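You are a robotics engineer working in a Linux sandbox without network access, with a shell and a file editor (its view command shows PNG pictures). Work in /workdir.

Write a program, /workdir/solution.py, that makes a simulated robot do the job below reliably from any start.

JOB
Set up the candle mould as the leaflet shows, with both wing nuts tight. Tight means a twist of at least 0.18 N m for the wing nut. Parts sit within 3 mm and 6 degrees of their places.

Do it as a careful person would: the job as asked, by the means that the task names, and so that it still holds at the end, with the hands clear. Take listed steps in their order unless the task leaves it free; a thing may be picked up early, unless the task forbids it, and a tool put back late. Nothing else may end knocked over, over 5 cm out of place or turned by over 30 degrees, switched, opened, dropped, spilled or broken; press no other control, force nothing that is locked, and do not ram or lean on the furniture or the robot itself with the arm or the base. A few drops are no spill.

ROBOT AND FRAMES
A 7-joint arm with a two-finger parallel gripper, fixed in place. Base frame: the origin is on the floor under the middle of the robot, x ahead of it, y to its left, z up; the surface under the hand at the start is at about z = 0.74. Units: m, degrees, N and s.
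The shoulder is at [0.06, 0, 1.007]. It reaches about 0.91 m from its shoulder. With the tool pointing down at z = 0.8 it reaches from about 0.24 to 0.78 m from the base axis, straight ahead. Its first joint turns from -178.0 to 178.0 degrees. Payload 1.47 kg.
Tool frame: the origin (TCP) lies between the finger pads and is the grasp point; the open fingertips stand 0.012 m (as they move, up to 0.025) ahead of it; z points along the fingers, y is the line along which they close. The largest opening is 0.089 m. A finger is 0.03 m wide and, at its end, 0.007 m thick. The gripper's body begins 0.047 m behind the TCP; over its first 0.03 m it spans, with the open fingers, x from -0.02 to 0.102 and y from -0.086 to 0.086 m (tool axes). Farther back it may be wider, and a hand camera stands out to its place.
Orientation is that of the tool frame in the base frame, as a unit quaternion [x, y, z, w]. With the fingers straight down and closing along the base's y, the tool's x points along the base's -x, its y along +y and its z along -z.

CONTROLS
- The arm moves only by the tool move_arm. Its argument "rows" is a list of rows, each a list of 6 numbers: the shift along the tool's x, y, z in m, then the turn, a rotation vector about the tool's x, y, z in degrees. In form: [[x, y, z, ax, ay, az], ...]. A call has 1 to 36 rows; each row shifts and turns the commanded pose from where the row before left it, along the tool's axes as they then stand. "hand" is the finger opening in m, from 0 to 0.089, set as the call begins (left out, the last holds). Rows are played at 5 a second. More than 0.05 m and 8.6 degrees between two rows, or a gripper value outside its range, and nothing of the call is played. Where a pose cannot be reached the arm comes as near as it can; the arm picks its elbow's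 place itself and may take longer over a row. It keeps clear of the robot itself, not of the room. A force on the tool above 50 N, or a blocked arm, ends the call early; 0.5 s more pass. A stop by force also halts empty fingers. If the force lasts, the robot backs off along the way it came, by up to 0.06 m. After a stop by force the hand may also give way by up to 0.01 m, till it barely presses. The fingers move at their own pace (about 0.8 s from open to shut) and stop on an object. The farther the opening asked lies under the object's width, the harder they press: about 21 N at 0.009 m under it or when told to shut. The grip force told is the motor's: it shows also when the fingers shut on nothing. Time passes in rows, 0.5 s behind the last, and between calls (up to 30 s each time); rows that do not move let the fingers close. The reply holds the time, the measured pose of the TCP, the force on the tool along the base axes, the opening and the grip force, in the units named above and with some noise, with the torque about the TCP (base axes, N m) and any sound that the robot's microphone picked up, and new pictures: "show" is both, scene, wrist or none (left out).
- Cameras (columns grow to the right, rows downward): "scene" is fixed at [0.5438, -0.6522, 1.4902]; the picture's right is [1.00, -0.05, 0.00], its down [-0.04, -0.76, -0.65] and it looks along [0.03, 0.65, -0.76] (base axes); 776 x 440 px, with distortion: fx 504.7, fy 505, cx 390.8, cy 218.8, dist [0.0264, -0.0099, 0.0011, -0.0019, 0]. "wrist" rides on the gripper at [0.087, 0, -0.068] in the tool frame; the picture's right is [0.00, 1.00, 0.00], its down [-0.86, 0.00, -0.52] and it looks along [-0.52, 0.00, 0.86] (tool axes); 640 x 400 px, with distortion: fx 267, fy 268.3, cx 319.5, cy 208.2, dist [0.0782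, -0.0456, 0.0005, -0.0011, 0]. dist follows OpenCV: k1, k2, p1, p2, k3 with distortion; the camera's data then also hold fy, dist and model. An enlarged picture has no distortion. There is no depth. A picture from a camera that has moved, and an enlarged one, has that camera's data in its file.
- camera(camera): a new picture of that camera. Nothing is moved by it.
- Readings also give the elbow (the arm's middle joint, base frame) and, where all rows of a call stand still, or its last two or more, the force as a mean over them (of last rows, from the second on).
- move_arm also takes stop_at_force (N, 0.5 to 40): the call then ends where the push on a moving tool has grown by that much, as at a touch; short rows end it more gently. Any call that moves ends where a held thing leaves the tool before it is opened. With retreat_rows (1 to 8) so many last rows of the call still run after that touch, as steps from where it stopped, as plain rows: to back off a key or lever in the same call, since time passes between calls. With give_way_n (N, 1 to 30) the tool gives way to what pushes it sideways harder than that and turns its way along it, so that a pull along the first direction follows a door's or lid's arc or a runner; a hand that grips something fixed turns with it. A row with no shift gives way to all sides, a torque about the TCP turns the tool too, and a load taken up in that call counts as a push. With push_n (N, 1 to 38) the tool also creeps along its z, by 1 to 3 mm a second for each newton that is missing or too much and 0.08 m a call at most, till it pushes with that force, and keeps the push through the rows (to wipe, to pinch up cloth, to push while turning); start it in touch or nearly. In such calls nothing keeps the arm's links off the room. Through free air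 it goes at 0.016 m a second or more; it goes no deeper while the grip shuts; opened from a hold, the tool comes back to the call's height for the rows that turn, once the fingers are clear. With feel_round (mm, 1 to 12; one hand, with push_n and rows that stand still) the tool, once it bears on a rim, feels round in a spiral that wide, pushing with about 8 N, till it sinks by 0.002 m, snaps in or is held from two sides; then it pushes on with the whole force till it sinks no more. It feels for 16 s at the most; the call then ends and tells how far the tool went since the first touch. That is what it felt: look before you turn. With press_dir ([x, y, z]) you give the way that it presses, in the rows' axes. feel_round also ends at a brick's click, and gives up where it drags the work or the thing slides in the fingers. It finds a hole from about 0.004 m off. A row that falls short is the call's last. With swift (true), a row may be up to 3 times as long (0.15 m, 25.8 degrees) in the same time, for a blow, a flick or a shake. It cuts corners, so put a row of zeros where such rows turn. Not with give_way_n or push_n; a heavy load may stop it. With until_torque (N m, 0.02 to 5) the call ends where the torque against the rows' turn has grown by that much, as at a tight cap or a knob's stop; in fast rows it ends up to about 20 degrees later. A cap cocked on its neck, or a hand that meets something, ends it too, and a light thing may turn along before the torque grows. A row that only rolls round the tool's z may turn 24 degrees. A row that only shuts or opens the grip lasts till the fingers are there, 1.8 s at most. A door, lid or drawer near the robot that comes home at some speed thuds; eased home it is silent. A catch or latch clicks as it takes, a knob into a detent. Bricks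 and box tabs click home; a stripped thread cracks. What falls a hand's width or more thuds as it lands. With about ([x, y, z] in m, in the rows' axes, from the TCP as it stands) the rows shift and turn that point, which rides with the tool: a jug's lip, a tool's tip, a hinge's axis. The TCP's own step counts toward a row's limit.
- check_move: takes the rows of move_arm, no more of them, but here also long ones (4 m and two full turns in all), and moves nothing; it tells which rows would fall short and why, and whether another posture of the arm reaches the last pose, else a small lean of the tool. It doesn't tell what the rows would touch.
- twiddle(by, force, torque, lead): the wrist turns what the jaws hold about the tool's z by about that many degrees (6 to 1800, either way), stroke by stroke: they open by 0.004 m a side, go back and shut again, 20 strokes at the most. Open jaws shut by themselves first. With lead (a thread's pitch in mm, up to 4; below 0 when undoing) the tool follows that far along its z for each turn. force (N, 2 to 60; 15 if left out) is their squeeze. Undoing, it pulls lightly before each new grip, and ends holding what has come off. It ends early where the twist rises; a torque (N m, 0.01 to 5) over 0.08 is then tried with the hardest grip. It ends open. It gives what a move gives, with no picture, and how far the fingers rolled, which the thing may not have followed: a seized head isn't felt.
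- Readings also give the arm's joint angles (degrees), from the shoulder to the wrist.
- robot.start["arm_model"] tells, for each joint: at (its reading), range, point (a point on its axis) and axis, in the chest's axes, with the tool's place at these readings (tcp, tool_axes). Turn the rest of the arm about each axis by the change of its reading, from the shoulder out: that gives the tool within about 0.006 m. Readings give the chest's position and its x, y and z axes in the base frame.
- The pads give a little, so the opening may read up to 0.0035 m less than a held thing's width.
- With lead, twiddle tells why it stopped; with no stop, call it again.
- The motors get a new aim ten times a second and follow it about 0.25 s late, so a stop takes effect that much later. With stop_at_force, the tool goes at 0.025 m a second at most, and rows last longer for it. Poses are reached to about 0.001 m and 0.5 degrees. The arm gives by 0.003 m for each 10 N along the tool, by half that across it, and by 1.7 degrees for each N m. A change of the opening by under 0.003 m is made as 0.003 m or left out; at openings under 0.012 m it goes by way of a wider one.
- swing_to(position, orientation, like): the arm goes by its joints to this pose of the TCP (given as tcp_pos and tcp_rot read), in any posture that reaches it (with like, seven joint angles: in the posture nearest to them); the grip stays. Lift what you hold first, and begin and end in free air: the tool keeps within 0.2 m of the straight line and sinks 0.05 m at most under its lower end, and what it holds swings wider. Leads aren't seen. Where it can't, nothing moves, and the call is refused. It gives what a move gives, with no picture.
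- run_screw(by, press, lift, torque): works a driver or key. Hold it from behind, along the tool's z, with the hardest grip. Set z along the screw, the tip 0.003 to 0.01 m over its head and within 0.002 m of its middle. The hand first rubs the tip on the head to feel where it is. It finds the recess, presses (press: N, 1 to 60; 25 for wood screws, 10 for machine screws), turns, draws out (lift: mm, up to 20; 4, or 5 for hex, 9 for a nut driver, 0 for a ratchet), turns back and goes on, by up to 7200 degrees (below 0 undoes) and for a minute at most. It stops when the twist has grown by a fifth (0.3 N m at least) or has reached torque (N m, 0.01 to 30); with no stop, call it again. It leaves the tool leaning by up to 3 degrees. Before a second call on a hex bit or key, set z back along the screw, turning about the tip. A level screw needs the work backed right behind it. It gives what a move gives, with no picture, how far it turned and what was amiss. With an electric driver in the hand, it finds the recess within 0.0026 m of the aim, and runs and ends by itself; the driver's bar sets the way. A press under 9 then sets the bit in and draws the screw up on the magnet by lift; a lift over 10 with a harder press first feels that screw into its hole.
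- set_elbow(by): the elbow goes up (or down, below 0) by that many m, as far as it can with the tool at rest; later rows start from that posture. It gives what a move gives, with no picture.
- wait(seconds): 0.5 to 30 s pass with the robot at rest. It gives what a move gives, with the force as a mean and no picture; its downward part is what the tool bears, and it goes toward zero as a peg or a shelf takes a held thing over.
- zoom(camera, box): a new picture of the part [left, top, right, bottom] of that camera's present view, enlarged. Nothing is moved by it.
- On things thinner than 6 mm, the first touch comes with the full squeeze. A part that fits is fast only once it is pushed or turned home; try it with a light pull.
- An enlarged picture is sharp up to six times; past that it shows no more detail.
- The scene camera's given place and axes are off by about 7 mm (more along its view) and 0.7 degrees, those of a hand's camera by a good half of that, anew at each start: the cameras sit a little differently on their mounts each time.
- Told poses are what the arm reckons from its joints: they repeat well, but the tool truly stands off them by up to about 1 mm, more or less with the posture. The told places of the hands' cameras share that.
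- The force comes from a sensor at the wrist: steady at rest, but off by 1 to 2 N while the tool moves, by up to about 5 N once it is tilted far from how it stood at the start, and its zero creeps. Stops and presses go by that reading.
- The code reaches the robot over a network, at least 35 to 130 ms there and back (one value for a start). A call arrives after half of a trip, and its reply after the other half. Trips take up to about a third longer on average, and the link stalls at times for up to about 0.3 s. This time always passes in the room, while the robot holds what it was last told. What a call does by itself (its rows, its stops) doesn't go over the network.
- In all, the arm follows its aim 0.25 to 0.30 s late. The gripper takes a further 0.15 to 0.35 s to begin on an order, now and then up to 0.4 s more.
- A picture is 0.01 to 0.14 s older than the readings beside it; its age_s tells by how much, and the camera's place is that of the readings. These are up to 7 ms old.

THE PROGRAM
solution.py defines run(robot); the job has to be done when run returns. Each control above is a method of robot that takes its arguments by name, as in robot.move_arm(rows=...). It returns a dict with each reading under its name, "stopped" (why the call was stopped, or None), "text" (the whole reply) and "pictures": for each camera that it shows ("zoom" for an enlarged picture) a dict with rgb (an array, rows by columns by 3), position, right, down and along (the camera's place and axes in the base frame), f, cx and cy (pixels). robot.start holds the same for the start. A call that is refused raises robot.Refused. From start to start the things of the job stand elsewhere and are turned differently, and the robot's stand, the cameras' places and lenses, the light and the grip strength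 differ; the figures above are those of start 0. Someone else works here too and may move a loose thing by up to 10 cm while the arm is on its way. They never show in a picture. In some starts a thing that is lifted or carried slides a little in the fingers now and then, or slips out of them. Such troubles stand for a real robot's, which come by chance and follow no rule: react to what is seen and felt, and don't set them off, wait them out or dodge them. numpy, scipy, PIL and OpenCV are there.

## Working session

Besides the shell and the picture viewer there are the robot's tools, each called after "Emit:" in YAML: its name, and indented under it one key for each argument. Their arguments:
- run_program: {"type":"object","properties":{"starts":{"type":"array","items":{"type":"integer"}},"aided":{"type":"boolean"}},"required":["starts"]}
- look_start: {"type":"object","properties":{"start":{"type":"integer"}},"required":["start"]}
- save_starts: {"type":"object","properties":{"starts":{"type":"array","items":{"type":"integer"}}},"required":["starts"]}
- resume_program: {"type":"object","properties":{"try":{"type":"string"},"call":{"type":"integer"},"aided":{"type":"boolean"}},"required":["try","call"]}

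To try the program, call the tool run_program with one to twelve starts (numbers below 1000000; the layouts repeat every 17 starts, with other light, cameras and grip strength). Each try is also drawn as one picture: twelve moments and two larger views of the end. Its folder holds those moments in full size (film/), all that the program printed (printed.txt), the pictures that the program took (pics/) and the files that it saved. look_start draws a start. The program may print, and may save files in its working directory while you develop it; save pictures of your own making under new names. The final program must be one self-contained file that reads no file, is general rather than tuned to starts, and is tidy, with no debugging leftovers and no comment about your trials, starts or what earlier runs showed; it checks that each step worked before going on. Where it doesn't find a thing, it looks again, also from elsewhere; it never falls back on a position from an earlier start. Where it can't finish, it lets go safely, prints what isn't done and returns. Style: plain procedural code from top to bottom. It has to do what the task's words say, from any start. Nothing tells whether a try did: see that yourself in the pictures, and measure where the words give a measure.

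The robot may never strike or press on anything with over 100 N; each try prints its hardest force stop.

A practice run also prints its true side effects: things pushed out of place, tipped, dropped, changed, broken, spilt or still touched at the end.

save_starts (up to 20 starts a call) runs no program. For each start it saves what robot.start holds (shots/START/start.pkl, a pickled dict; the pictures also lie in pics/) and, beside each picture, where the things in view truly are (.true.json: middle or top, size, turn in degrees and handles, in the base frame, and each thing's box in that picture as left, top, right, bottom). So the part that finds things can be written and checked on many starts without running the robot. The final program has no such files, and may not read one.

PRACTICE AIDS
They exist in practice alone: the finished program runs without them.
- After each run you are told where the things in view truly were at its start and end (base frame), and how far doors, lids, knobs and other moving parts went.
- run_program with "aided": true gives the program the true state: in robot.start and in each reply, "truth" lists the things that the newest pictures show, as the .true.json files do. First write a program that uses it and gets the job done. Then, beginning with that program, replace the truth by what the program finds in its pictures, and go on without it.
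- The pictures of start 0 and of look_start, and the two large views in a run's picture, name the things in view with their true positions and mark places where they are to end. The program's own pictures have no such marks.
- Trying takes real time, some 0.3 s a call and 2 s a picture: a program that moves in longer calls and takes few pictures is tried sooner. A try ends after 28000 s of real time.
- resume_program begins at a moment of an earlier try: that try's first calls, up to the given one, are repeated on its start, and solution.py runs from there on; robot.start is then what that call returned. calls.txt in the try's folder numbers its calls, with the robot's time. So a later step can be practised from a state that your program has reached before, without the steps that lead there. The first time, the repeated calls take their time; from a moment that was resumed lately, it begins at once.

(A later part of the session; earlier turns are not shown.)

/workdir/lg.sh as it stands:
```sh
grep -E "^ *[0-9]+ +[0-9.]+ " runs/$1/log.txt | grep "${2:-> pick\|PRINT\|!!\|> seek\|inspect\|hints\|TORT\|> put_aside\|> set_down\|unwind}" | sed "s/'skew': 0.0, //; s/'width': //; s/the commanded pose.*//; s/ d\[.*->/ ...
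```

Emit:
run_program:
  starts: [175,173,178,179,180,181,182,183]
  aided: true

```text
start 175: the program ran to its end; ended at 1072 s after 510 calls; force stops 0; side effects: none; picture: runs/033_start175/film.png
truly, at the start (base frame, m): round seal middle [0.692, -0.303, 0.752], turned 72.0 degrees; round mould tube middle [0.755, 0.113, 0.78], turned 118.0 degrees; wick pin middle [0.454, 0.257, 0.797], turned 114.0 degrees; square seal middle [0.592, -0.465, 0.752], turned -159.0 degrees; square mould tube middle [0.736, 0.263, 0.78], turned -39.0 degrees; wick pin middle [0.474, 0.211, 0.797], turned 114.0 degrees; six-sided seal middle [0.499, -0.134, 0.752], turned 174.0 degrees; six-sided mould tube middle [0.709, -0.138, 0.78], turned 70.0 degrees; wick pin middle [0.494, 0.165, 0.797], turned 114.0 degrees; wick bridge middle [0.807, -0.174, 0.747], turned -87.0 degrees; wing nut middle [0.492, -0.276, 0.748], turned 138.0 degrees; wing nut middle [0.621, -0.248, 0.748], turned -152.0 degrees; pin block middle [0.474, 0.211, 0.748], turned -66.0 degrees; mould base middle [0.605, -0.05, 0.81], turned -90.0 degrees
truly, at the end (base frame, m): round seal middle [0.605, 0.018, 0.767], turned 165.0 degrees; round mould tube middle [0.605, 0.019, 0.811], turned 167.0 degrees; wick pin middle [0.608, -0.114, 0.822], turned 1.0 degrees; square seal middle [0.605, -0.05, 0.767], turned -180.0 degrees; square mould tube middle [0.605, -0.05, 0.811], turned -180.0 degrees; wick pin middle [0.605, -0.05, 0.821], turned 30.0 degrees; six-sided seal middle [0.605, -0.117, 0.768], turned 30.0 degrees; six-sided mould tube middle [0.615, -0.107, 0.816], turned 33.0 degrees; wick pin middle [0.605, 0.018, 0.821], turned 25.0 degrees; wick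 bridge middle [0.588, -0.15, 0.765], turned -19.0 degrees; wing nut middle [0.492, -0.276, 0.748], turned 138.0 degrees; wing nut middle [0.621, -0.248, 0.748], turned -152.0 degrees; mould base middle [0.605, -0.05, 0.81], turned -90.0 degrees; pin block middle [0.475, 0.211, 0.748], turned -66.0 degrees
trying again: the six-sided tube slipped out of the fingers
trying again: the bridge slipped out of the fingers
trying again: the bridge slipped out of the fingers
trying again: the six-sided pin does not sit right
giving up: the six-sided pin was not found
not in place: six-sided pin, square tube, six-sided tube, bridge, first nut, second nut - not tight: first nut, second nut
calls 510 pics 177 cpu 260 time 1071.7 ['square tube', 'six-sided pin', 'six-sided tube', 'bridge', 'first nut', 'second nut'] [0, 0]

start 173: the program ran to its end; ended at 2516 s after 1582 calls; force stops 0; side effects: none; picture: runs/033_start173/film.png
truly, at the start (base frame, m): round seal middle [0.733, -0.488, 0.752], turned 70.0 degrees; round mould tube middle [0.759, 0.243, 0.78], turned 103.0 degrees; wick pin middle [0.678, 0.237, 0.797], turned 88.0 degrees; square seal middle [0.717, -0.268, 0.752], turned 108.0 degrees; square mould tube middle [0.626, 0.312, 0.78], turned -147.0 degrees; wick pin middle [0.677, 0.187, 0.797], turned 88.0 degrees; six-sided seal middle [0.586, -0.301, 0.752], turned -52.0 degrees; six-sided mould tube middle [0.382, 0.113, 0.78], turned 99.0 degrees; wick pin middle [0.675, 0.137, 0.797], turned 88.0 degrees; wick bridge middle [0.529, 0.017, 0.747], turned -89.0 degrees; wing nut middle [0.776, -0.065, 0.748], turned -71.0 degrees; wing nut middle [0.521, -0.388, 0.748], turned 79.0 degrees; pin block middle [0.677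, 0.187, 0.748], turned -92.0 degrees; mould base middle [0.605, -0.05, 0.81], turned -90.0 degrees
truly, at the end (base frame, m): round seal middle [0.605, 0.018, 0.767], turned 83.0 degrees; round mould tube middle [0.759, 0.243, 0.78], turned 103.0 degrees; wick pin middle [0.605, -0.118, 0.821], turned -30.0 degrees; square seal middle [0.605, -0.049, 0.767], turned 90.0 degrees; square mould tube middle [0.605, -0.05, 0.811], turned -90.0 degrees; wick pin middle [0.402, 0.308, 0.746], turned 43.0 degrees; six-sided seal middle [0.605, -0.118, 0.767], turned 90.0 degrees; six-sided mould tube middle [0.385, -0.044, 0.763], turned -107.0 degrees; wick pin middle [0.606, 0.019, 0.821], turned 71.0 degrees; wick bridge middle [0.529, 0.017, 0.747], turned -89.0 degrees; wing nut middle [0.776, -0.065, 0.748], turned -71.0 degrees; wing nut middle [0.521, -0.388, 0.748], turned 79.0 degrees; mould base middle [0.605, -0.05, 0.81], turned -90.0 degrees; pin block middle [0.677, 0.187, 0.748], turned -92.0 degrees
trying again: the round pin slipped out of the fingers
trying again: the six-sided tube slipped out of the fingers
trying again: the square pin does not sit right
not in place: square pin, round tube, six-sided tube, bridge, first nut, second nut - not tight: first nut, second nut
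calls 1582 pics 295 cpu 244 time 2516.0 ['round tube', 'square pin', 'six-sided tube', 'bridge', 'first nut', 'second nut'] [0, 0]

start 178: the program ran to its end; ended at 1093 s after 495 calls; force stops 1, the hardest at 50 N; side effects: none; picture: runs/033_start178/film.png
truly, at the start (base frame, m): round seal middle [0.688, -0.065, 0.752], turned -103.0 degrees; round mould tube middle [0.443, 0.6, 0.78], turned 23.0 degrees; wick pin middle [0.494, 0.508, 0.797], turned 117.0 degrees; square seal middle [0.775, -0.003, 0.752], turned 87.0 degrees; square mould tube middle [0.664, 0.499, 0.78], turned -123.0 degrees; wick pin middle [0.517, 0.463, 0.797], turned 117.0 degrees; six-sided seal middle [0.589, -0.19, 0.752], turned 170.0 degrees; six-sided mould tube middle [0.404, 0.251, 0.78], turned 124.0 degrees; wick pin middle [0.539, 0.419, 0.797], turned 117.0 degrees; wick bridge middle [0.761, 0.248, 0.747], turned 123.0 degrees; wing nut middle [0.497, 0.092, 0.748], turned -58.0 degrees; wing nut middle [0.561, 0.005, 0.748], turned -115.0 degrees; pin block middle [0.517, 0.463, 0.748], turned -63.0 degrees; mould base middle [0.605, 0.2, 0.81], turned -90.0 degrees
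truly, at the end (base frame, m): round seal middle [0.606, 0.268, 0.767], turned -26.0 degrees; round mould tube middle [0.606, 0.268, 0.811], turned 34.0 degrees; wick pin middle [0.605, 0.132, 0.821], turned 119.0 degrees; square seal middle [0.605, 0.2, 0.767], turned -180.0 degrees; square mould tube middle [0.605, 0.2, 0.811], turned -90.0 degrees; wick pin middle [0.606, 0.2, 0.821], turned 52.0 degrees; six-sided seal middle [0.605, 0.132, 0.767], turned -90.0 degrees; six-sided mould tube middle [0.605, 0.132, 0.811], turned -150.0 degrees; wick pin middle [0.606, 0.268, 0.821], turned 139.0 degrees; wick bridge middle [0.605, 0.2, 0.858], turned -90.0 degrees; wing nut middle [0.605, 0.319, 0.881], turned -30.0 degrees; wing nut middle [0.605, 0.081, 0.881], turned -149.0 degrees; mould base middle [0.605, 0.2, 0.81], turned -90.0 degrees
trying again: the six-sided tube slipped out of the fingers
trying again: the square tube slipped out of the fingers
trying again: the bridge slipped out of the fingers
trying again: the first nut slipped out of the fingers
trying again: the second nut slipped out of the fingers
trying again: the second nut slipped out of the fingers
the mould is set up and both nuts are tight
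calls 495 pics 155 cpu 244 time 1093.3 [] [2, 2]

start 179: the program ran to its end; ended at 1542 s after 807 calls; force stops 0; side effects: cm nut1 is still touched; picture: runs/033_start179/film.png
truly, at the start (base frame, m): round seal middle [0.606, -0.362, 0.752], turned -160.0 degrees; round mould tube middle [0.86, 0.285, 0.78], turned -125.0 degrees; wick pin middle [0.64, 0.304, 0.797], turned 65.0 degrees; square seal middle [0.48, -0.039, 0.752], turned 75.0 degrees; square mould tube middle [0.632, 0.437, 0.78], turned 44.0 degrees; wick pin middle [0.618, 0.259, 0.797], turned 65.0 degrees; six-sided seal middle [0.731, -0.142, 0.752], turned -126.0 degrees; six-sided mould tube middle [0.417, 0.115, 0.78], turned 143.0 degrees; wick pin middle [0.597, 0.213, 0.797], turned 65.0 degrees; wick bridge middle [0.715, 0.177, 0.747], turned 84.0 degrees; wing nut middle [0.497, -0.197, 0.748], turned -102.0 degrees; wing nut middle [0.569, -0.18, 0.748], turned 101.0 degrees
truly, at the end (base frame, m): round seal middle [0.605, 0.068, 0.767], turned -56.0 degrees; round mould tube middle [0.606, 0.068, 0.811], turned 30.0 degrees; square seal middle [0.605, 0.0, 0.768], turned 0.0 degrees; square mould tube middle [0.606, 0.0, 0.811], turned 90.0 degrees; six-sided seal middle [0.605, -0.068, 0.767], turned 90.0 degrees; six-sided mould tube middle [0.606, -0.068, 0.811], turned 30.0 degrees; wick bridge middle [0.605, 0.0, 0.858], turned 90.0 degrees; wing nut middle [0.605, -0.119, 0.881], turned 166.0 degrees; wing nut middle [0.431, -0.268, 1.033], turned -37.0 degrees; mould base middle [0.605, 0.0, 0.81], turned -90.0 degrees
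here; nothing moved
trying again: it found no way there; nothing moved
trying again: it found no way there; nothing moved
trying again: it found no way there; nothing moved
trying again: it found no way there; nothing moved
trying again: it found no way there; nothing moved
trying again: it found no way there; nothing moved
trying again: it found no way there; nothing moved
trying again: it found no way there; nothing moved
trying again: it found no way there; nothing moved
trying again: it found no way there; nothing moved
trying again: it found no way there; nothing moved
trying again: it found no way there; nothing moved
trying again: it found no way there; nothing moved
trying again: it found no way there; nothing moved
trying again: it found no way there; nothing moved
trying again: it found no way there; nothing moved
trying again: it found no way there; nothing moved
trying again: it found no way there; nothing moved
trying again: it found no way there; nothing moved
trying again: it found no way there; nothing moved
trying again: it found no way there; nothing moved
trying again: it found no way there; nothing moved
trying again: it found no way there; nothing moved
trying again: it found no way there; nothing moved
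trying again: it found no way there; nothing moved
trying again: it found no way there; nothing moved
trying again: it found no way there; nothing moved
trying again: it found no way there; nothing moved
trying again: it found no way there; nothing moved
trying again: it found no way there; nothing moved
trying again: it found no way there; nothing moved
trying again: it found no way there; nothing moved
trying again: it found no way there; nothing moved
trying again: it found no way there; nothing moved
trying again: it found no way there; nothing moved
trying again: it found no way there; nothing moved
trying again: it found no way there; nothing moved
trying again: it found no way there; nothing moved
trying again: it found no way there; nothing moved
trying again: it found no way there; nothing moved
trying again: it found no way there; nothing moved
trying again: it found no way there; nothing moved
trying again: it found no way there; nothing moved
while withdrawing: it found no way there; nothing moved
while withdrawing: it found no way there; nothing moved
while withdrawing: it found no way there; nothing moved
not in place: first nut - not tight: first nut, second nut
calls 807 pics 202 cpu 321 time 1541.9 ['first nut'] [0, 0]

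start 180: the program ran to its end; ended at 1195 s after 692 calls; force stops 0; side effects: cm pin1 is still touched; picture: runs/033_start180/film.png
truly, at the start (base frame, m): round seal middle [0.609, -0.274, 0.752], turned -108.0 degrees; round mould tube middle [0.691, 0.397, 0.78], turned 61.0 degrees; wick pin middle [0.546, 0.373, 0.797], turned 114.0 degrees; square seal middle [0.489, -0.196, 0.752], turned -123.0 degrees; square mould tube middle [0.448, 0.114, 0.78], turned -16.0 degrees; wick pin middle [0.566, 0.328, 0.797], turned 114.0 degrees; six-sided seal middle [0.717, -0.191, 0.752], turned -37.0 degrees; six-sided mould tube middle [0.873, 0.355, 0.78], turned 171.0 degrees; wick pin middle [0.586, 0.282, 0.797], turned 114.0 degrees; wick bridge middle [0.736, 0.006, 0.747], turned 78.0 degrees; wing nut middle [0.509, -0.117, 0.748], turned -35.0 degrees; wing nut middle [0.478, 0.047, 0.748], turned 111.0 degrees; mould base middle [0.605, 0.05, 0.81], turned -90.0 degrees; pin block middle [0.566, 0.328, 0.748], turned -66.0 degrees
truly, at the end (base frame, m): wick pin middle [0.606, -0.018, 0.821], turned 90.0 degrees; square seal middle [0.605, 0.05, 0.767], turned 0.0 degrees; square mould tube middle [0.606, 0.05, 0.811], turned -180.0 degrees; wick pin middle [0.432, -0.269, 1.03], turned 157.0 degrees; six-sided seal middle [0.605, -0.018, 0.767], turned -30.0 degrees; six-sided mould tube middle [0.873, 0.355, 0.78], turned 171.0 degrees; wick bridge middle [0.736, 0.006, 0.747], turned 78.0 degrees; wing nut middle [0.509, -0.117, 0.748], turned -35.0 degrees; wing nut middle [0.478, 0.047, 0.748], turned 111.0 degrees
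 nothing moved
trying again: it found no way there; nothing moved
trying again: it found no way there; nothing moved
trying again: it found no way there; nothing moved
trying again: it found no way there; nothing moved
trying again: it found no way there; nothing moved
trying again: it found no way there; nothing moved
trying again: it found no way there; nothing moved
trying again: it found no way there; nothing moved
trying again: it found no way there; nothing moved
trying again: it found no way there; nothing moved
trying again: it found no way there; nothing moved
trying again: it found no way there; nothing moved
trying again: it found no way there; nothing moved
trying again: it found no way there; nothing moved
trying again: it found no way there; nothing moved
trying again: it found no way there; nothing moved
trying again: it found no way there; nothing moved
trying again: it found no way there; nothing moved
trying again: it found no way there; nothing moved
trying again: it found no way there; nothing moved
trying again: it found no way there; nothing moved
trying again: it found no way there; nothing moved
trying again: it found no way there; nothing moved
trying again: it found no way there; nothing moved
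trying again: it found no way there; nothing moved
trying again: it found no way there; nothing moved
trying again: it found no way there; nothing moved
trying again: it found no way there; nothing moved
trying again: it found no way there; nothing moved
trying again: it found no way there; nothing moved
trying again: it found no way there; nothing moved
trying again: it found no way there; nothing moved
trying again: it found no way there; nothing moved
trying again: it found no way there; nothing moved
trying again: it found no way there; nothing moved
trying again: it found no way there; nothing moved
trying again: it found no way there; nothing moved
trying again: it found no way there; nothing moved
trying again: it found no way there; nothing moved
trying again: it found no way there; nothing moved
while withdrawing: it found no way there; nothing moved
while withdrawing: it found no way there; nothing moved
while withdrawing: it found no way there; nothing moved
not in place: square pin, round tube, square tube, six-sided tube, bridge, first nut, second nut - not tight: first nut, second nut
calls 692 pics 157 cpu 147 time 1195.0 ['round tube', 'square pin', 'square tube', 'six-sided tube', 'bridge', 'first nut', 'second nut'] [0, 0]

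start 181: the program ran to its end; ended at 794 s after 391 calls; force stops 0; side effects: none; picture: runs/033_start181/film.png
truly, at the start (base frame, m): round seal middle [0.608, -0.394, 0.752], turned -19.0 degrees; round mould tube middle [0.738, 0.256, 0.78], turned -22.0 degrees; wick pin middle [0.55, 0.287, 0.797], turned 123.0 degrees; square seal middle [0.707, -0.144, 0.752], turned 41.0 degrees; square mould tube middle [0.68, 0.349, 0.78], turned -16.0 degrees; wick pin middle [0.577, 0.246, 0.797], turned 123.0 degrees; six-sided seal middle [0.402, -0.264, 0.752], turned -93.0 degrees; six-sided mould tube middle [0.851, 0.288, 0.78], turned 123.0 degrees; wick pin middle [0.605, 0.204, 0.797], turned 123.0 degrees; wick bridge middle [0.727, 0.041, 0.747], turned -80.0 degrees; wing nut middle [0.488, -0.114, 0.748], turned -26.0 degrees; wing nut middle [0.596, -0.203, 0.748], turned -84.0 degrees; mould base middle [0.605, 0.0, 0.81], turned -90.0 degrees
truly, at the end (base frame, m): round seal middle [0.605, 0.068, 0.767], turned 80.0 degrees; round mould tube middle [0.605, 0.068, 0.811], turned 52.0 degrees; wick pin middle [0.606, -0.068, 0.821], turned 30.0 degrees; square seal middle [0.605, 0.0, 0.767], turned 90.0 degrees; square mould tube middle [0.605, -0.001, 0.811], turned -90.0 degrees; wick pin middle [0.605, 0.0, 0.821], turned 150.0 degrees; six-sided seal middle [0.605, -0.068, 0.767], turned 30.0 degrees; six-sided mould tube middle [0.605, -0.068, 0.811], turned -30.0 degrees; wick pin middle [0.605, 0.068, 0.821], turned -146.0 degrees; wick bridge middle [0.605, 0.0, 0.858], turned 90.0 degrees; wing nut middle [0.605, 0.119, 0.881], turned 15.0 degrees; wing nut middle [0.605, -0.119, 0.881], turned -179.0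 degrees; mould base middle [0.605, 0.0, 0.81], turned -90.0 degrees; pin block middle [0.577, 0.245, 0.748], turned -57.0 degrees; leaflet middle [0.891, -0.009, 0.873], turned -94.0 degrees
trying again: the round tube slipped out of the fingers
trying again: the six-sided tube slipped out of the fingers
trying again: the bridge slipped out of the fingers
the mould is set up and both nuts are tight
calls 391 pics 125 cpu 160 time 793.7 [] [2, 2]

start 182: the program ran to its end; ended at 936 s after 427 calls; force stops 0; side effects: none; picture: runs/033_start182/film.png
truly, at the start (base frame, m): round seal middle [0.584, -0.136, 0.752], turned -123.0 degrees; round mould tube middle [0.789, 0.08, 0.78], turned 107.0 degrees; wick pin middle [0.638, 0.525, 0.797], turned 85.0 degrees; square seal middle [0.661, -0.01, 0.752], turned -12.0 degrees; square mould tube middle [0.534, 0.427, 0.78], turned 0.0 degrees; wick pin middle [0.634, 0.476, 0.797], turned 85.0 degrees; six-sided seal middle [0.735, -0.127, 0.752], turned -58.0 degrees; six-sided mould tube middle [0.461, 0.218, 0.78], turned -121.0 degrees; wick pin middle [0.63, 0.426, 0.797], turned 85.0 degrees; wick bridge middle [0.696, 0.233, 0.747], turned -80.0 degrees; wing nut middle [0.417, 0.146, 0.748], turned -154.0 degrees; wing nut middle [0.426, -0.002, 0.748], turned -42.0 degrees; mould base middle [0.605, 0.2, 0.81], turned -90.0 degrees
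truly, at the end (base frame, m): round seal middle [0.606, 0.268, 0.767], turned -49.0 degrees; round mould tube middle [0.606, 0.268, 0.811], turned -177.0 degrees; wick pin middle [0.605, 0.133, 0.821], turned -15.0 degrees; square seal middle [0.605, 0.201, 0.767], turned 0.0 degrees; square mould tube middle [0.606, 0.2, 0.811], turned 90.0 degrees; wick pin middle [0.605, 0.201, 0.821], turned 45.0 degrees; six-sided seal middle [0.605, 0.132, 0.767], turned 150.0 degrees; six-sided mould tube middle [0.605, 0.133, 0.811], turned 30.0 degrees; wick pin middle [0.606, 0.268, 0.821], turned 95.0 degrees; wick bridge middle [0.605, 0.199, 0.858], turned -90.0 degrees; wing nut middle [0.605, 0.081, 0.881], turned -150.0 degrees; wing nut middle [0.605, 0.319, 0.881], turned 179.0 degrees; mould base middle [0.605, 0.2, 0.81], turned -90.0 degrees
trying again: the six-sided tube slipped out of the fingers
trying again: the bridge slipped out of the fingers
trying again: the first nut slipped out of the fingers
the mould is set up and both nuts are tight
calls 427 pics 132 cpu 239 time 935.7 [] [2, 2]

start 183: the program ran to its end; ended at 887 s after 502 calls; force stops 0; side effects: none; picture: runs/033_start183/film.png
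truly, at the start (base frame, m): round seal middle [0.624, -0.34, 0.752], turned -105.0 degrees; round mould tube middle [0.764, 0.312, 0.78], turned -8.0 degrees; wick pin middle [0.561, 0.423, 0.797], turned 82.0 degrees; square seal middle [0.509, 0.135, 0.752], turned -47.0 degrees; square mould tube middle [0.819, 0.418, 0.78], turned 26.0 degrees; wick pin middle [0.554, 0.373, 0.797], turned 82.0 degrees; six-sided seal middle [0.481, 0.056, 0.752], turned -7.0 degrees; six-sided mould tube middle [0.744, 0.133, 0.78], turned 8.0 degrees; wick pin middle [0.547, 0.324, 0.797], turned 82.0 degrees; wick bridge middle [0.753, -0.109, 0.747], turned 58.0 degrees; wing nut middle [0.476, -0.091, 0.748], turned 137.0 degrees; wing nut middle [0.599, -0.166, 0.748], turned 40.0 degrees; pin block middle [0.554, 0.373, 0.748], turned -98.0 degrees; mould base middle [0.605, 0.1, 0.81], turned -90.0 degrees
truly, at the end (base frame, m): round mould tube middle [0.606, 0.168, 0.811], turned 98.0 degrees; wick pin middle [0.606, 0.032, 0.821], turned 90.0 degrees; square seal middle [0.605, 0.1, 0.767], turned -90.0 degrees; square mould tube middle [0.605, 0.1, 0.811], turned -90.0 degrees; wick pin middle [0.605, 0.1, 0.821], turned 60.0 degrees; six-sided seal middle [0.605, 0.032, 0.768], turned 30.0 degrees; six-sided mould tube middle [0.605, 0.032, 0.811], turned -90.0 degrees; wick pin middle [0.606, 0.168, 0.821], turned 90.0 degrees; wick bridge middle [0.605, 0.1, 0.858], turned 90.0 degrees; wing nut middle [0.605, -0.019, 0.881], turned -180.0 degrees; wing nut middle [0.605, 0.219, 0.881], turned 14.0 degrees; mould base middle [0.605, 0.1, 0.81], turned -90.0 degrees
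trying again: the round tube slipped out of the fingers
trying again: the square tube slipped out of the fingers
trying again: it found no way there; nothing moved
trying again: it found no way there; nothing moved
trying again: it found no way there; nothing moved
trying again: it found no way there; nothing moved
trying again: it found no way there; nothing moved
trying again: it found no way there; nothing moved
trying again: it found no way there; nothing moved
trying again: it found no way there; nothing moved
trying again: it found no way there; nothing moved
trying again: it found no way there; nothing moved
trying again: it found no way there; nothing moved
trying again: it found no way there; nothing moved
trying again: it found no way there; nothing moved
trying again: it found no way there; nothing moved
trying again: it found no way there; nothing moved
trying again: it found no way there; nothing moved
trying again: it found no way there; nothing moved
trying again: it found no way there; nothing moved
trying again: it found no way there; nothing moved
trying again: it found no way there; nothing moved
trying again: it found no way there; nothing moved
trying again: it found no way there; nothing moved
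trying again: it found no way there; nothing moved
trying again: it found no way there; nothing moved
trying again: it found no way there; nothing moved
trying again: it found no way there; nothing moved
trying again: it found no way there; nothing moved
trying again: it found no way there; nothing moved
trying again: it found no way there; nothing moved
trying again: it found no way there; nothing moved
trying again: it found no way there; nothing moved
trying again: it found no way there; nothing moved
trying again: it found no way there; nothing moved
trying again: it found no way there; nothing moved
trying again: it found no way there; nothing moved
trying again: it found no way there; nothing moved
trying again: it found no way there; nothing moved
trying again: it found no way there; nothing moved
trying again: the bridge slipped out of the fingers
the mould is set up and both nuts are tight
calls 502 pics 132 cpu 122 time 887.4 [] [2, 2]
```

```bash
cd /workdir && for r in 179 180 183; do echo == $r; n=$(grep -n "found no way" runs/033_start$r/log.txt | head -1 | cut -d: -f1); sed -n "1,${n}p" runs/033_start$r/log.txt | grep "J\[\|elbow\|unwind\|> seek\|> pick\|> ins\|> set_d\|!!" | tail -12 | sed 's/err\[.*J/J/' | cut -c1-170; done; echo; n=$(grep -n "found no way" runs/033_start183/log.txt | tail -1 | cut -d: -f1); sed -n "$((n-3)),$((n+8))p" runs/033_start183/log.txt | cut -c1-200; grep -c "> unwind" runs/033_*/log.txt
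```

```text
== 179
 644 1415.9      < travel T[ 494.1 -143.6  922.7] tilt135.0 yaw-115.9 = None z922.8 J[17, 15, -18, 112, -36, 77, 130]
 646 1418.6      < travel T[ 408.2 -117.7  909.9] tilt130.0 yaw-80.9 = None z909.7 J[20, -14, -13, 151, -64, 63, 130]
 648 1452.2      < travel T[ 397.9 -244.8  860.5] tilt170.0 yaw-35.9 = None z860.5 J[28, -13, -65, 145, -23, 32, 17]
 650 1456.7      < travel T[ 362.3 -335.1  817.5] tilt135.0 yaw44.1 = None z817.8 J[44, -69, -103, 122, -28, 55, -86]
 651 1456.7  > pick first nut {'width': 0.04, 'cost': 5.019, 'total': 6.988}final>seat
 652 1456.7    elbow {'by': 0.16728228391679312} [86.0, -24.9, -150.0, 121.4, 35.6, 58.6, -133.5] [0.075, -0.1661, 1.2541]
 653 1466.3    < travel T[ 433.  -265.6  815.9] tilt176.4 yaw-125.9 = None z815.7 J[117, -12, -153, 130, -3, 37, 91]
 656 1469.2    < sink 0.0260 6 0.0050 [   0.    0. 1000.] = False z770.7 J[113, -19, -151, 131, -11, 30, 97]
 657 1471.7    < sink 0.0100 2.5000 0.0010 [   0.    0. 1000.] = True z763.4 J[114, -21, -151, 131, -12, 29, 98]
 658 1473.1    < set_hand 0.0280 = None z764.8 J[114, -20, -151, 131, -12, 30, 98]
 659 1475.1  > insert first nut T[-119.    0.  131.] tilt0.0 yaw120.0
 659 1475.1    > unwind
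== 180
 450  941.1      < travel T[ 394.9 -141.7  910.7] tilt130.0 yaw-85.4 = None z911.1 J[43, -19, -38, 151, -68, 71, 133]
 452  948.3      < travel T[ 381.1 -273.6  908.6] tilt170.0 yaw-40.4 = None z908.4 J[41, -47, -73, 137, -56, 61, 40]
 454  948.3      elbow {'by': 0.09965076800936677} [4.1, -15.3, -44.0, 141.6, -16.7, 40.7, 12.5] [0.022, -0.039, 1.3001]
 455  954.4      < travel T[ 324.2 -365.7  863.2] tilt135.0 yaw39.6 = None z864.0 J[41, -48, -105, 121, -3, 56, -103]
 456  954.4  > pick square pin {'width': 0.018, 'cost': 4.712, 'total': 4.985}spare
 457  954.4    elbow {'by': 0.08850783790888082} [83.0, -19.0, -153.9, 119.3, 36.7, 66.6, -132.6] [0.0659, -0.1421, 1.2689]
 458  963.9    < travel T[ 390.6 -249.5  816.6] tilt180.0 yaw-46.0 = None z816.7 J[106, -5, -143, 139, -5, 36, 12]
 461  967.0    < sink 0.0260 6 0.0050 [   0.    0. 1000.] = False z771.2 J[112, -13, -151, 140, -13, 28, 19]
 462  969.5    < sink 0.0100 2.5000 0.0010 [   0.    0. 1000.] = True z764.5 J[112, -14, -151, 140, -15, 27, 20]
 463  971.1    < set_hand 0.0000 = None z764.9 J[112, -14, -151, 140, -15, 27, 20]
 464  973.8  > set_down T[ 451.9 -221.3  751.6] tilt94.0 yaw-22.4
 464  973.8    > unwind
== 183
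 283  550.6      < travel T[483.1 -37.6 921.1] tilt135.0 yaw94.0 = None z921.0 J[6, 12, -33, 117, 43, 83, -139]
 285  558.8      < travel T[416.3 231.4 921.1] tilt135.0 yaw-66.0 = None z920.8 J[54, 10, -1, 118, -38, 80, 135]
 287  561.7      < travel T[341.2 182.3 908.2] tilt130.0 yaw-31.0 = None z908.2 J[62, -19, -1, 156, -58, 64, 130]
 289  567.0      < travel T[434.  178.9 915.3] tilt170.0 yaw25.6 = None z915.4 J[74, -19, -47, 142, -21, 43, 16]
 291  571.6      < travel T[495.2  90.9 870.1] tilt135.0 yaw105.6 = None z869.4 J[101, -60, -98, 122, -18, 59, -90]
 292  571.6  > pick square tube {'width': 0.046, 'cost': 0.308, 'total': 1.096}final>seat
 293  571.6    elbow {'by': 0.14180357621318085} [133.9, -20.2, -138.1, 121.2, 31.9, 64.5, -129.0] [0.1811, -0.075, 1.268]
 294  577.3    < travel T[466.1 194.3 863.1] tilt175.1 yaw100.8 = None z862.4 J[153, -6, -129, 131, 0, 43, -76]
 297  580.7    < sink 0.0300 6 0.0050 [   0.    0. 1000.] = False z812.2 J[152, -16, -128, 133, -13, 36, -67]
 298  582.2    < set_hand 0.0340 = None z812.5 J[152, -16, -128, 133, -13, 36, -67]
 299  584.3  > insert square tube T[ 0.  0. 16.] tilt0.0 yaw0.0
 299  584.3    > unwind

 373  624.1  > put_aside
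 373  624.1    > set_down T[415.1 205.  739.2] tilt0.0 yaw-59.9
 373  624.1      > unwind
 375  625.1  PRINT trying again: it found no way there; nothing moved
 375  625.1  > put_aside
 375  625.1    > set_down T[415.1 205.  739.2] tilt0.0 yaw-59.9
 375  625.1      > unwind
 378  633.6      < travel T[414.7 204.8 837.1] tilt174.8 yaw30.0 = None z836.8 err[-0.2  0.7 -0.2] F[-0.1, -0.6, -0.8] w0.0461 g22.3 J[16, -1, 14, 144, 0, 32, 0]
 379  633.6      < measure_load pic95 = True pic95 share 0.94 d[-0. -0. -0.] r[-0. -0.  0.] T[414.7 205.3 763.6] tilt0.2 yaw-59.8 held [-6.7  0.4 72.9] vs plan [-0.4  0.4 -0. ] [-0.1 -0.3 -0. ]
 381  637.8      < sink 0.0400 3 = True z812.3 err[ 0.  -0.2  0. ] F[0.3, -0.2, 0.9] w0.0461 g23.6 J[16, 1, 13, 145, 0, 27, 0]
 382  639.4      < set_hand 0.0620 = None z812.3 err[-0.1 -0.2  0. ] F[0.2, -0.3, 0.3] w0.0624 g0.1 J[16, 1, 13, 145, 0, 27, 0]
 384  644.5  < travel T[506.3  -0.3 972.3] tilt135.0 yaw45.4 = None z972.5 err[-0.2 -0.5  0.2] F[0.2, -0.2, 1.2] w0.0624 g0.0 J[15, -19, -26, 145, 51, 36, -94]
runs/033_start173/log.txt:2
runs/033_start175/log.txt:1
runs/033_start178/log.txt:1
runs/033_start179/log.txt:77
runs/033_start180/log.txt:88
runs/033_start181/log.txt:0
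runs/033_start182/log.txt:2
runs/033_start183/log.txt:39
```

```bash
cd /workdir && sh lg.sh 033_start173 "" 150 | grep -v "travel\|measure\|sink\|set_hand\|elbow" | sed -n '/round pin slipped/,$p' | grep -v "refresh" | head -60
```

```text
 160  286.7  PRINT trying again: the round pin slipped out of the fingers
 160  286.7    > seek round pin
 168  305.5      < hints [pic51 pic52 pic53 pic54] round pin arr = [[581.3  46.4 761.3] [564.4  36.4 757. ] [548.9  33.7 740.3] [658.9  85.7 740.3]] 
 172  317.5      < inspect round pin [581.3  46.4 761.3] = True pic56 share 0.73 -> T[625.4  75.3 766.1] tilt95.8 yaw31.6 TRUE [ 605. -118.  821.] [60
 179  335.5  > pick round pin {0.006, 'cost': 12.195, 'total': 12.66}spare
 186  349.4  > set_down T[364.5 345.  752.8] tilt95.8 yaw133.6
 190  362.4    > seek round pin
 198  381.9      < hints [pic61 pic62 pic63 pic64] round pin arr = [[402.  305.7 746.9] [382.7 324.4 747. ] [368.3 337.6 740.3] [438.3 267.6 740.3]] 
 203  392.6      < inspect round pin [402.  305.7 746.9] = True pic66 share 0.86 -> T[364.3 342.6 750.2] tilt94.6 yaw133.7 TRUE [ 605. -118.  821.] [6
 203  392.6  > pick round pin {0.005, 'cost': 2.294, 'total': 7.506}final>seat
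 203  392.6    > unwind
 222  432.4  > pick square tube {0.046, 'cost': 0.021, 'total': 0.178}final>seat
 224  435.9    !! None ['out of reach, approached as far as the arm can: row 1']
 242  473.8  > pick six-sided tube {0.046, 'cost': 0.261, 'total': 0.336}final>seat
 250  491.1    TORTURE six-sided tube 15 30 T[466.2 -87.9 856. ] tilt177.6 yaw-41.6
 251  492.8  PRINT trying again: the six-sided tube slipped out of the fingers
 251  492.8    > seek six-sided tube
 261  513.9      < hints [pic79 pic80 pic81 pic82] six-sided tube arr = [[385.7 -43.9 763.2] [416.8 -69.5 740.3] [ 546.8 -129.5  740.3] [422.8 -39.5 7
 266  525.7      < inspect six-sided tube [385.7 -43.9 763.2] = True pic84 share 0.93 -> T[423.8 -55.8 763.3] tilt90.4 yaw-106.7 TRUE [759. 243. 780.]
 280  555.2  PRINT trying again: the square pin does not sit right
 284  565.3  > pick square pin {0.006, 'cost': 2.888, 'total': 2.891}spare
 290  577.8  > set_down T[401.8 307.8 740.3] tilt0.1 yaw42.2
 294  590.2    > seek square pin
 302  607.5      < hints [pic93 pic94 pic95 pic96] square pin arr = [[338.5 321.5 746.9] [308.3 330.1 746.9] [387.2 308.2 740.3] [289.2 332.2 740.3]] 
 306  616.8      < inspect square pin [338.5 321.5 746.9] = True pic98 share 0.86 -> T[389.9 309.4 750.5] tilt94.4 yaw-12.7 TRUE [ 605. -118.  821.] [
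 306  616.8  > pick square pin {0.005, 'cost': 0.027, 'total': 0.361}move
 306  616.8    > unwind
 315  636.3  > set_down T[437.2 268.6 751.7] tilt95.2 yaw-48.0
 321  645.6  > pick square pin {0.005, 'cost': 0.094, 'total': 0.415}final
 328  661.0  > set_down T[437.2 268.6 751.7] tilt95.2 yaw-48.0
 334  669.3  > pick square pin {0.005, 'cost': 0.094, 'total': 0.415}final
 341  680.0  > set_down T[437.2 268.6 751.7] tilt95.2 yaw-48.0
 347  688.4  > pick square pin {0.005, 'cost': 0.094, 'total': 0.415}final
 354  699.2  > set_down T[437.2 268.6 751.7] tilt95.2 yaw-48.0
 360  707.7  > pick square pin {0.005, 'cost': 0.094, 'total': 0.415}final
 367  718.7  > set_down T[437.2 268.6 751.7] tilt95.2 yaw-48.0
 373  727.2  > pick square pin {0.005, 'cost': 0.094, 'total': 0.415}final
 380  738.1  > set_down T[437.2 268.6 751.7] tilt95.2 yaw-48.0
 386  746.5  > pick square pin {0.005, 'cost': 0.094, 'total': 0.415}final
 393  757.5  > set_down T[437.2 268.6 751.7] tilt95.2 yaw-48.0
 399  765.9  > pick square pin {0.005, 'cost': 0.094, 'total': 0.415}final
 406  776.8  > set_down T[437.2 268.6 751.7] tilt95.2 yaw-48.0
 412  785.3  > pick square pin {0.005, 'cost': 0.094, 'total': 0.415}final
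 419  796.1  > set_down T[437.2 268.6 751.7] tilt95.2 yaw-48.0
 425  804.3  > pick square pin {0.005, 'cost': 0.094, 'total': 0.415}final
 432  815.3  > set_down T[437.2 268.6 751.7] tilt95.2 yaw-48.0
 438  823.6  > pick square pin {0.005, 'cost': 0.093, 'total': 0.414}final
 445  834.5  > set_down T[437.2 268.6 751.7] tilt95.2 yaw-48.0
 451  842.9  > pick square pin {0.005, 'cost': 0.094, 'total': 0.415}final
 458  853.9  > set_down T[437.2 268.6 751.7] tilt95.2 yaw-48.0
 464  862.4  > pick square pin {0.005, 'cost': 0.094, 'total': 0.415}final
 471  873.5  > set_down T[437.2 268.6 751.7] tilt95.2 yaw-48.0
 477  882.0  > pick square pin {0.005, 'cost': 0.094, 'total': 0.415}final
 484  893.1  > set_down T[437.2 268.6 751.7] tilt95.2 yaw-48.0
 490  901.6  > pick square pin {0.005, 'cost': 0.094, 'total': 0.415}final
 497  912.9  > set_down T[437.2 268.6 751.7] tilt95.2 yaw-48.0
 503  921.2  > pick square pin {0.005, 'cost': 0.094, 'total': 0.415}final
 510  932.5  > set_down T[437.2 268.6 751.7] tilt95.2 yaw-48.0
 516  940.9  > pick square pin {0.005, 'cost': 0.094, 'total': 0.415}final
 523  951.9  > set_down T[437.2 268.6 751.7] tilt95.2 yaw-48.0
```

```bash
cd /workdir && ls && wc -l src/*.py && cat src/c_motion.py
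```

```text
MUJOCO_LOG.TXT
build.sh
cal.pkl
cases.pkl
chain.py
cover.py
cv.py
data
dbg.py
dims.json
drops.py
e1.py
e2.py
e3.py
e4.py
e5.py
e6.py
e7.py
e8.py
ed.py
exp1.py
exp2.py
exp3.py
fin.py
hs.py
hs2.py
ins.py
l.py
lay.py
lay2.py
lay_a.png
lay_b.png
layouts.json
lg.sh
lib0.py
m.png
m1.py
m2.py
measure.py
mkset.py
mont.py
o1.txt
o2.txt
pics
q1.py
q2.py
q3.py
q4.py
res.py
routes102.png
routes110.png
routes111.png
runs
sheet.py
shots
slides.py
solution.py
src
src_018
src_022
src_025
src_027
src_028
src_029
src_031
src_032
st1.py
start0
t1.py
t10.py
t11.py
t12.py
t13.py
t14.py
t15.py
t2.py
t3.py
t4.py
t5.py
t6.py
t7.py
t8.py
t9.py
torture.py
tq.sh
tv.py
vis0.py
  218 src/a_models.py
  289 src/b_vision.py
  246 src/c_motion.py
  216 src/d_plan.py
  239 src/e_seek.py
  485 src/f_task.py
 1693 total


# ---------------------------------------------------------------- the arm's posture and room

def posture(T):
    """The arm with its elbow up at the tool poses T: its stretch, its last three joints, elbow and wrist."""
    x, z, tcp = T[..., :3, 0], T[..., :3, 2], T[..., :3, 3] - SHOULDER
    offset = unit(np.cross(z, np.cross(UP, tcp)))
    for _ in range(6):
        wrist = tcp - 0.247 * z - 0.076 * offset
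        stretch, out = norm(wrist, axis=-1, keepdims=True), unit(wrist)
        side = unit(np.cross(UP, out))
        along = np.minimum((0.2977 ** 2 - 0.3512 ** 2 + stretch ** 2) / (2 * stretch), 0.2977)
        elbow = along * out + np.sqrt(np.maximum(0.2977 ** 2 - along ** 2, 0)) * np.cross(out, side)
        forearm = unit(unit(wrist - elbow) + 0.226 * np.cross(side, unit(wrist - elbow)))
        hinge = unit(np.cross(forearm, z))
        settled = (offset * np.cross(z, hinge)).sum(-1)
        offset = unit(offset + 2 * np.cross(z, hinge))
    return dict(stretch=stretch[..., 0], swivel=angle(side, hinge, forearm), bend=settled * angle(forearm, z, hinge),
                roll=angle(offset, x, z), elbow=elbow + SHOULDER, wrist=wrist + SHOULDER)


def strain(T):
    """How awkward the tool poses are for the arm; 100 or more where it cannot take them."""
    arm = posture(T)
    shares = [(arm['stretch'] - 0.58) / 0.065, (0.33 - arm['stretch']) / 0.1, abs(arm['swivel']) / 125,
              (35 - arm['bend'] + np.minimum(abs(arm['swivel']), 45) / 6) / 29, abs(arm['roll']) / 160]
    return sum(np.maximum(share, 0) ** 4 + 100 * (share > 1) for share in shares)


def height_map(margin, *but):
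    """The tops of all things over a grid on the table, widened by margin.
    The base and the block count at their last places while they are being looked for."""
    heights = np.zeros((360, 500), np.float32)
    sought = [(MODELS[name], t['last']) for name, t in THINGS.items()
              if not t['onto'] and t['pose'] is None and t['last'] is not None]
    for m, pose in covering(*but) + sought:
        P = apply(pose, m['fine'])
        np.maximum.at(heights, map_cells(P), P[:, 2])
    size = 2 * round(margin / MAP_CELL) + 1
    return cv2.dilate(heights, cv2.getStructuringElement(cv2.MORPH_ELLIPSE, (size, size)))


def map_cells(P):
    return (np.clip(P[..., 0] / MAP_CELL, 0, 359).astype(int),
            np.clip(P[..., 1] / MAP_CELL + 250, 0, 499).astype(int))


def load_points():
    """Points on the thing in the hand, in the tool frame: a list of one set or of none."""
    held = S['held']
    return [apply(held['pose'], MODELS[THINGS[held['name']]['kind']]['coarse'])] if held else []


def body_points(T, width, load=()):
    """Points on the hand, on its load (given in the tool frame) and under the forearm, for each pose."""
    arm = posture(T)
    spine = [arm['wrist'] + t * (arm['elbow'] - arm['wrist']) for t in np.arange(0, 0.7, 0.07)]
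    spine += [arm['wrist'] + t * (T[:, :3, 3] - 0.247 * T[:, :3, 2] - arm['wrist']) for t in (0.33, 0.67, 1)]
    under = [(x, y, -np.sqrt(0.058 ** 2 - x * x - y * y)) for x in np.arange(-4, 5) * 0.0125
             for y in np.arange(-4, 5) * 0.0125 if np.hypot(x, y) < 0.058]
    forearm = (np.stack(spine, 1)[:, :, None] + under).reshape(len(T), -1, 3)
    return np.hstack([apply(T, np.vstack([hand_model(width)['coarse'], *load])), forearm])


def crowding(P, maps):
    """How near each set of points comes to the things; 100 or more where it would touch one."""
    cells, cost = map_cells(P), 0
    for heights, above, weight in zip(maps, (-0.0007, 0.005, 0.012), (100, 1.5, 0.5)):
        count = (P[..., 2] < heights[cells] + above).sum(-1)
        cost = cost + weight * count ** 0.25
    return cost


def room(*but):
    return [height_map(margin, *but) for margin in (0.004, 0.008, 0.02)]


# ---------------------------------------------------------------- moving

def keep(reply):
    S['reply'], S['width'] = reply, reply['gripper_width']
    S['tool'] = shift(*reply['tcp_pos']) @ turn(*Rotation.from_quat(reply['tcp_rot']).as_rotvec(degrees=True))


def follow(path, **options):
    """Moves the tool through the poses; returns why it stopped early, or None."""
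    for first in range(0, len(path), 36):
        poses = [S['aim'], *path[first:first + 36]]
        steps = [inv(a) @ b for a, b in zip(poses, poses[1:])]
        keep(S['robot'].move_arm(rows=[[*T[:3, 3].tolist(), *rotvec(T).tolist()] for T in steps], **options))
        stop = S['reply']['stopped'] or next((key for key in S['reply'] if 'out of reach' in key), None)
        S['aim'] = S['tool'] if stop else poses[-1]
        if stop and 'left the tool' in stop:
            keep(S['robot'].wait(seconds=1))
        if stop:
            return stop
    return None


def line(start, goal, step=0.03, degrees=7.0):
    spin = rotvec(inv(start) @ goal)
    way = goal[:3, 3] - start[:3, 3]
    count = int(max(1, np.ceil(norm(way) / step), np.ceil(norm(spin) / degrees)))
    return [placed(start @ turn(*spin * t), start[:3, 3] + way * t) for t in np.arange(1, count + 1) / count]


def glide(path, **options):
    """Moves through free air and comes to rest; the reading then trims the commanded pose's estimate."""
    stop = follow([*path, path[-1]], **options)
    check_grip()
    if stop:
        if 'out of reach' in stop:
            unwind()
        raise RuntimeError('the arm was stopped on its way: ' + stop)
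    error = inv(S['aim']) @ S['tool']
    gain = 0.15 if norm(error[:3, 3]) < 0.002 and norm(rotvec(error)) < 1.5 else 1.0
    S['aim'] = S['aim'] @ shift(*gain * error[:3, 3]) @ turn(*gain * rotvec(error))


def swing_home():
    keep(S['robot'].swing_to(position=HOME[:3, 3].tolist(), orientation=[1, 0, 0, 0], like=[0, 0, 0, 100, 0, 78, 0]))
    S['aim'] = S['tool']


def unwind():
    """Lifts the hand clear, rolling it off its joint's end, and gives the arm its plain posture again."""
    roll = S['reply']['joint angles'][6]
    high = placed(S['aim'] @ turn(z=-roll / 4 * (abs(roll) > 165)), [*S['aim'][:2, 3], HOME[2, 3]])
    follow(within_reach(np.array(line(S['aim'], high))))
    swing_home()


def sink(depth, force, step=0.002, out=UP):
    """Lowers the tool, against the direction out, by depth at most, till it pushes with that force.
    Tells whether it met something."""
    start = S['aim']
    stop = follow(line(start, shift(*-depth * out) @ start, step), stop_at_force=force)
    gone = S['tool'][:3, 3] - start[:3, 3]
    if stop and norm(np.cross(gone, out)) < 0.003:
        S['aim'] = shift(*(gone @ out) * out) @ start
    return bool(stop)


def rise(height, step=0.02, out=UP, **options):
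    glide(within_reach(np.array(line(S['aim'], shift(*height * out) @ S['aim'], step))), **options)


def set_hand(width):
    follow([S['aim']] * 2, hand=float(width))


def check_grip():
    """Raises if the thing in the hand has left it."""
    if S['held'] and S['width'] < S['held']['grip']['shut'] + 0.0012:
        name = S['held']['name']
        THINGS[name]['last'], S['held'] = S['tool'] @ S['held']['pose'], None
        raise RuntimeError(f'the {name} slipped out of the fingers')


def within_reach(path):
    """Draws those poses toward the shoulder for which the arm is too short."""
    for _ in range(3):
        excess = np.maximum(posture(path)['stretch'] - 0.6455, 0)
        path[:, :2, 3] -= excess[:, None] * unit(path[:, :2, 3] - SHOULDER[:2])
    return path


def polar(T):
    """A tool pose as azimuth, radius and height about the shoulder, its lean there, and its roll."""
    heading = azimuth(T[:3, 3])
    local = turn(z=-heading) @ T
    lean = unit(np.cross(-UP, local[:3, 2])) * tilt(local @ turn(x=180))
    roll = rotvec(inv(turn(*lean) @ turn(x=180)) @ local)[2]
    return np.array([heading, norm(T[:2, 3] - SHOULDER[:2]), T[2, 3], *lean[:2], roll])


def from_polar(heading, radius, height, lean_x, lean_y, roll):
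    return (shift(*SHOULDER[:2], height) @ turn(z=heading) @ shift(x=radius) @ turn(lean_x, lean_y)
            @ turn(x=180) @ turn(z=roll))


def sweep(a, b, lane=()):
    """Tool poses round the shoulder from one polar pose to another, by way of the lane's corners."""
    corners = np.array([a[:2], *lane, b[:2]])
    legs = norm(np.diff(corners, axis=0) * [np.radians(corners[:, 1].max()), 1], axis=1)
    along, change = np.cumsum([0, *legs + 1e-6]), b - a
    spin = norm([*change[3:5], abs(change[5]) + abs(change[0])])
    t = np.linspace(0, 1, 1 + int(np.ceil(max(along[-1] / 0.035, spin / 7.5))))
    poses = a + t[:, None] * change
    poses[:, :2] = np.column_stack([np.interp(t * along[-1], along, c) for c in corners.T])
    path = within_reach(np.array([from_polar(*pose) for pose in poses]))
    return path @ np.array([turn(z=np.clip(roll, -159, 159) - roll) for roll in posture(path)['roll']])


def track(goal, load, heights):
    """The way to the goal as seen from above: it rolls the way that the last joint allows,
    and takes a load round other things rather than over them."""
    a, ends = polar(S['aim']), [polar(goal) + [0, 0, 0, 0, 0, winding] for winding in (0, 360, -360)]
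    b = min(ends, key=lambda b: ((abs(np.diff(posture(sweep(a, b))['roll'])) > 180).sum(), abs(b[5] - a[5])))
    if not load:
        return sweep(a, b)
    paths = [sweep(a, b)] + [sweep(a, b, [(heading, radius), (b[0], radius)])
                             for heading in np.linspace(a[0], b[0], 3) for radius in np.arange(0.33, 0.8, 0.04)]
    over = [(heights[map_cells(apply(path[1:], load[0]))] > 0).mean(1) ** 0.5 for path in paths]
    return paths[np.argmin([norm(np.diff(path[:, :3, 3], axis=0), axis=1) @ (1 + 5 * share) + 0.003 * strain(path).sum()
                            for path, share in zip(paths, over)])]


def route(goal, width):
    """The way up, and the way on over all things and down to the goal.
    A load is lifted no sooner than need be, and has room to slide in the fingers."""
    start, load, heights = S['aim'], load_points(), height_map(0.024)
    path = track(goal, load, heights)
    straight = path[:, 2, 3].copy()
    path[:, 2, 3] = straight.min()
    for _ in range(3):
        P = body_points(within_reach(path), width, load)
        lack = (np.maximum(heights[map_cells(P)] + 0.008 * len(load), S['table']) + 0.02 - P[..., 2]).max(1)
        path[:, 2, 3] = np.minimum(path[:, 2, 3] + np.maximum(lack, 0), max(1.15, start[2, 3]))
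    level = maximum_filter1d(path[:, 2, 3], 3)
    if load:
        level[[0, -1]] = np.maximum(level[[0, -1]], straight[[0, -1]])
        path[:, 2, 3] = np.minimum(np.maximum.accumulate(level), np.maximum.accumulate(level[::-1])[::-1])
    else:
        path[:, 2, 3] = np.maximum(straight, level.max())
    poses = [placed(start, [*start[:2, 3], path[0, 2, 3]]), *path[1:-1], placed(goal, [*goal[:2, 3], path[-1, 2, 3]]), goal]
    onward = [T for a, b in zip(poses, poses[1:]) if abs(a - b).max() > 1e-6 for T in line(a, b, 0.04, 8.2)]
    return within_reach(np.array(line(start, poses[0]))), within_reach(np.array(onward or [goal]))


def travel(goal, hand=None):
    """Takes the tool to the goal; the opening changes and the elbow is raised once the hand is clear.
    An arm that has drifted toward the ends of its joints is unwound first."""
    if (np.abs(S['reply']['joint angles'])[[0, 2, 4]] > [120, 120, 140]).any():
        unwind()
    up, onward = route(goal, max(S['width'], hand or 0))
    sag = posture(S['aim'])['elbow'][2] - S['reply']['elbow'][2]
    if sag < 0.012 and (hand is None or abs(hand - S['width']) < 0.003):
        glide([*up, *onward])
        return
    if norm(up[-1][:3, 3] - S['aim'][:3, 3]) > 0.001:
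        glide(up)
    if sag >= 0.012:
        keep(S['robot'].set_elbow(by=float(sag) + 0.01))
    glide([*onward, *[goal] * (5 - len(onward))], **({} if hand is None else dict(hand=hand)))
```

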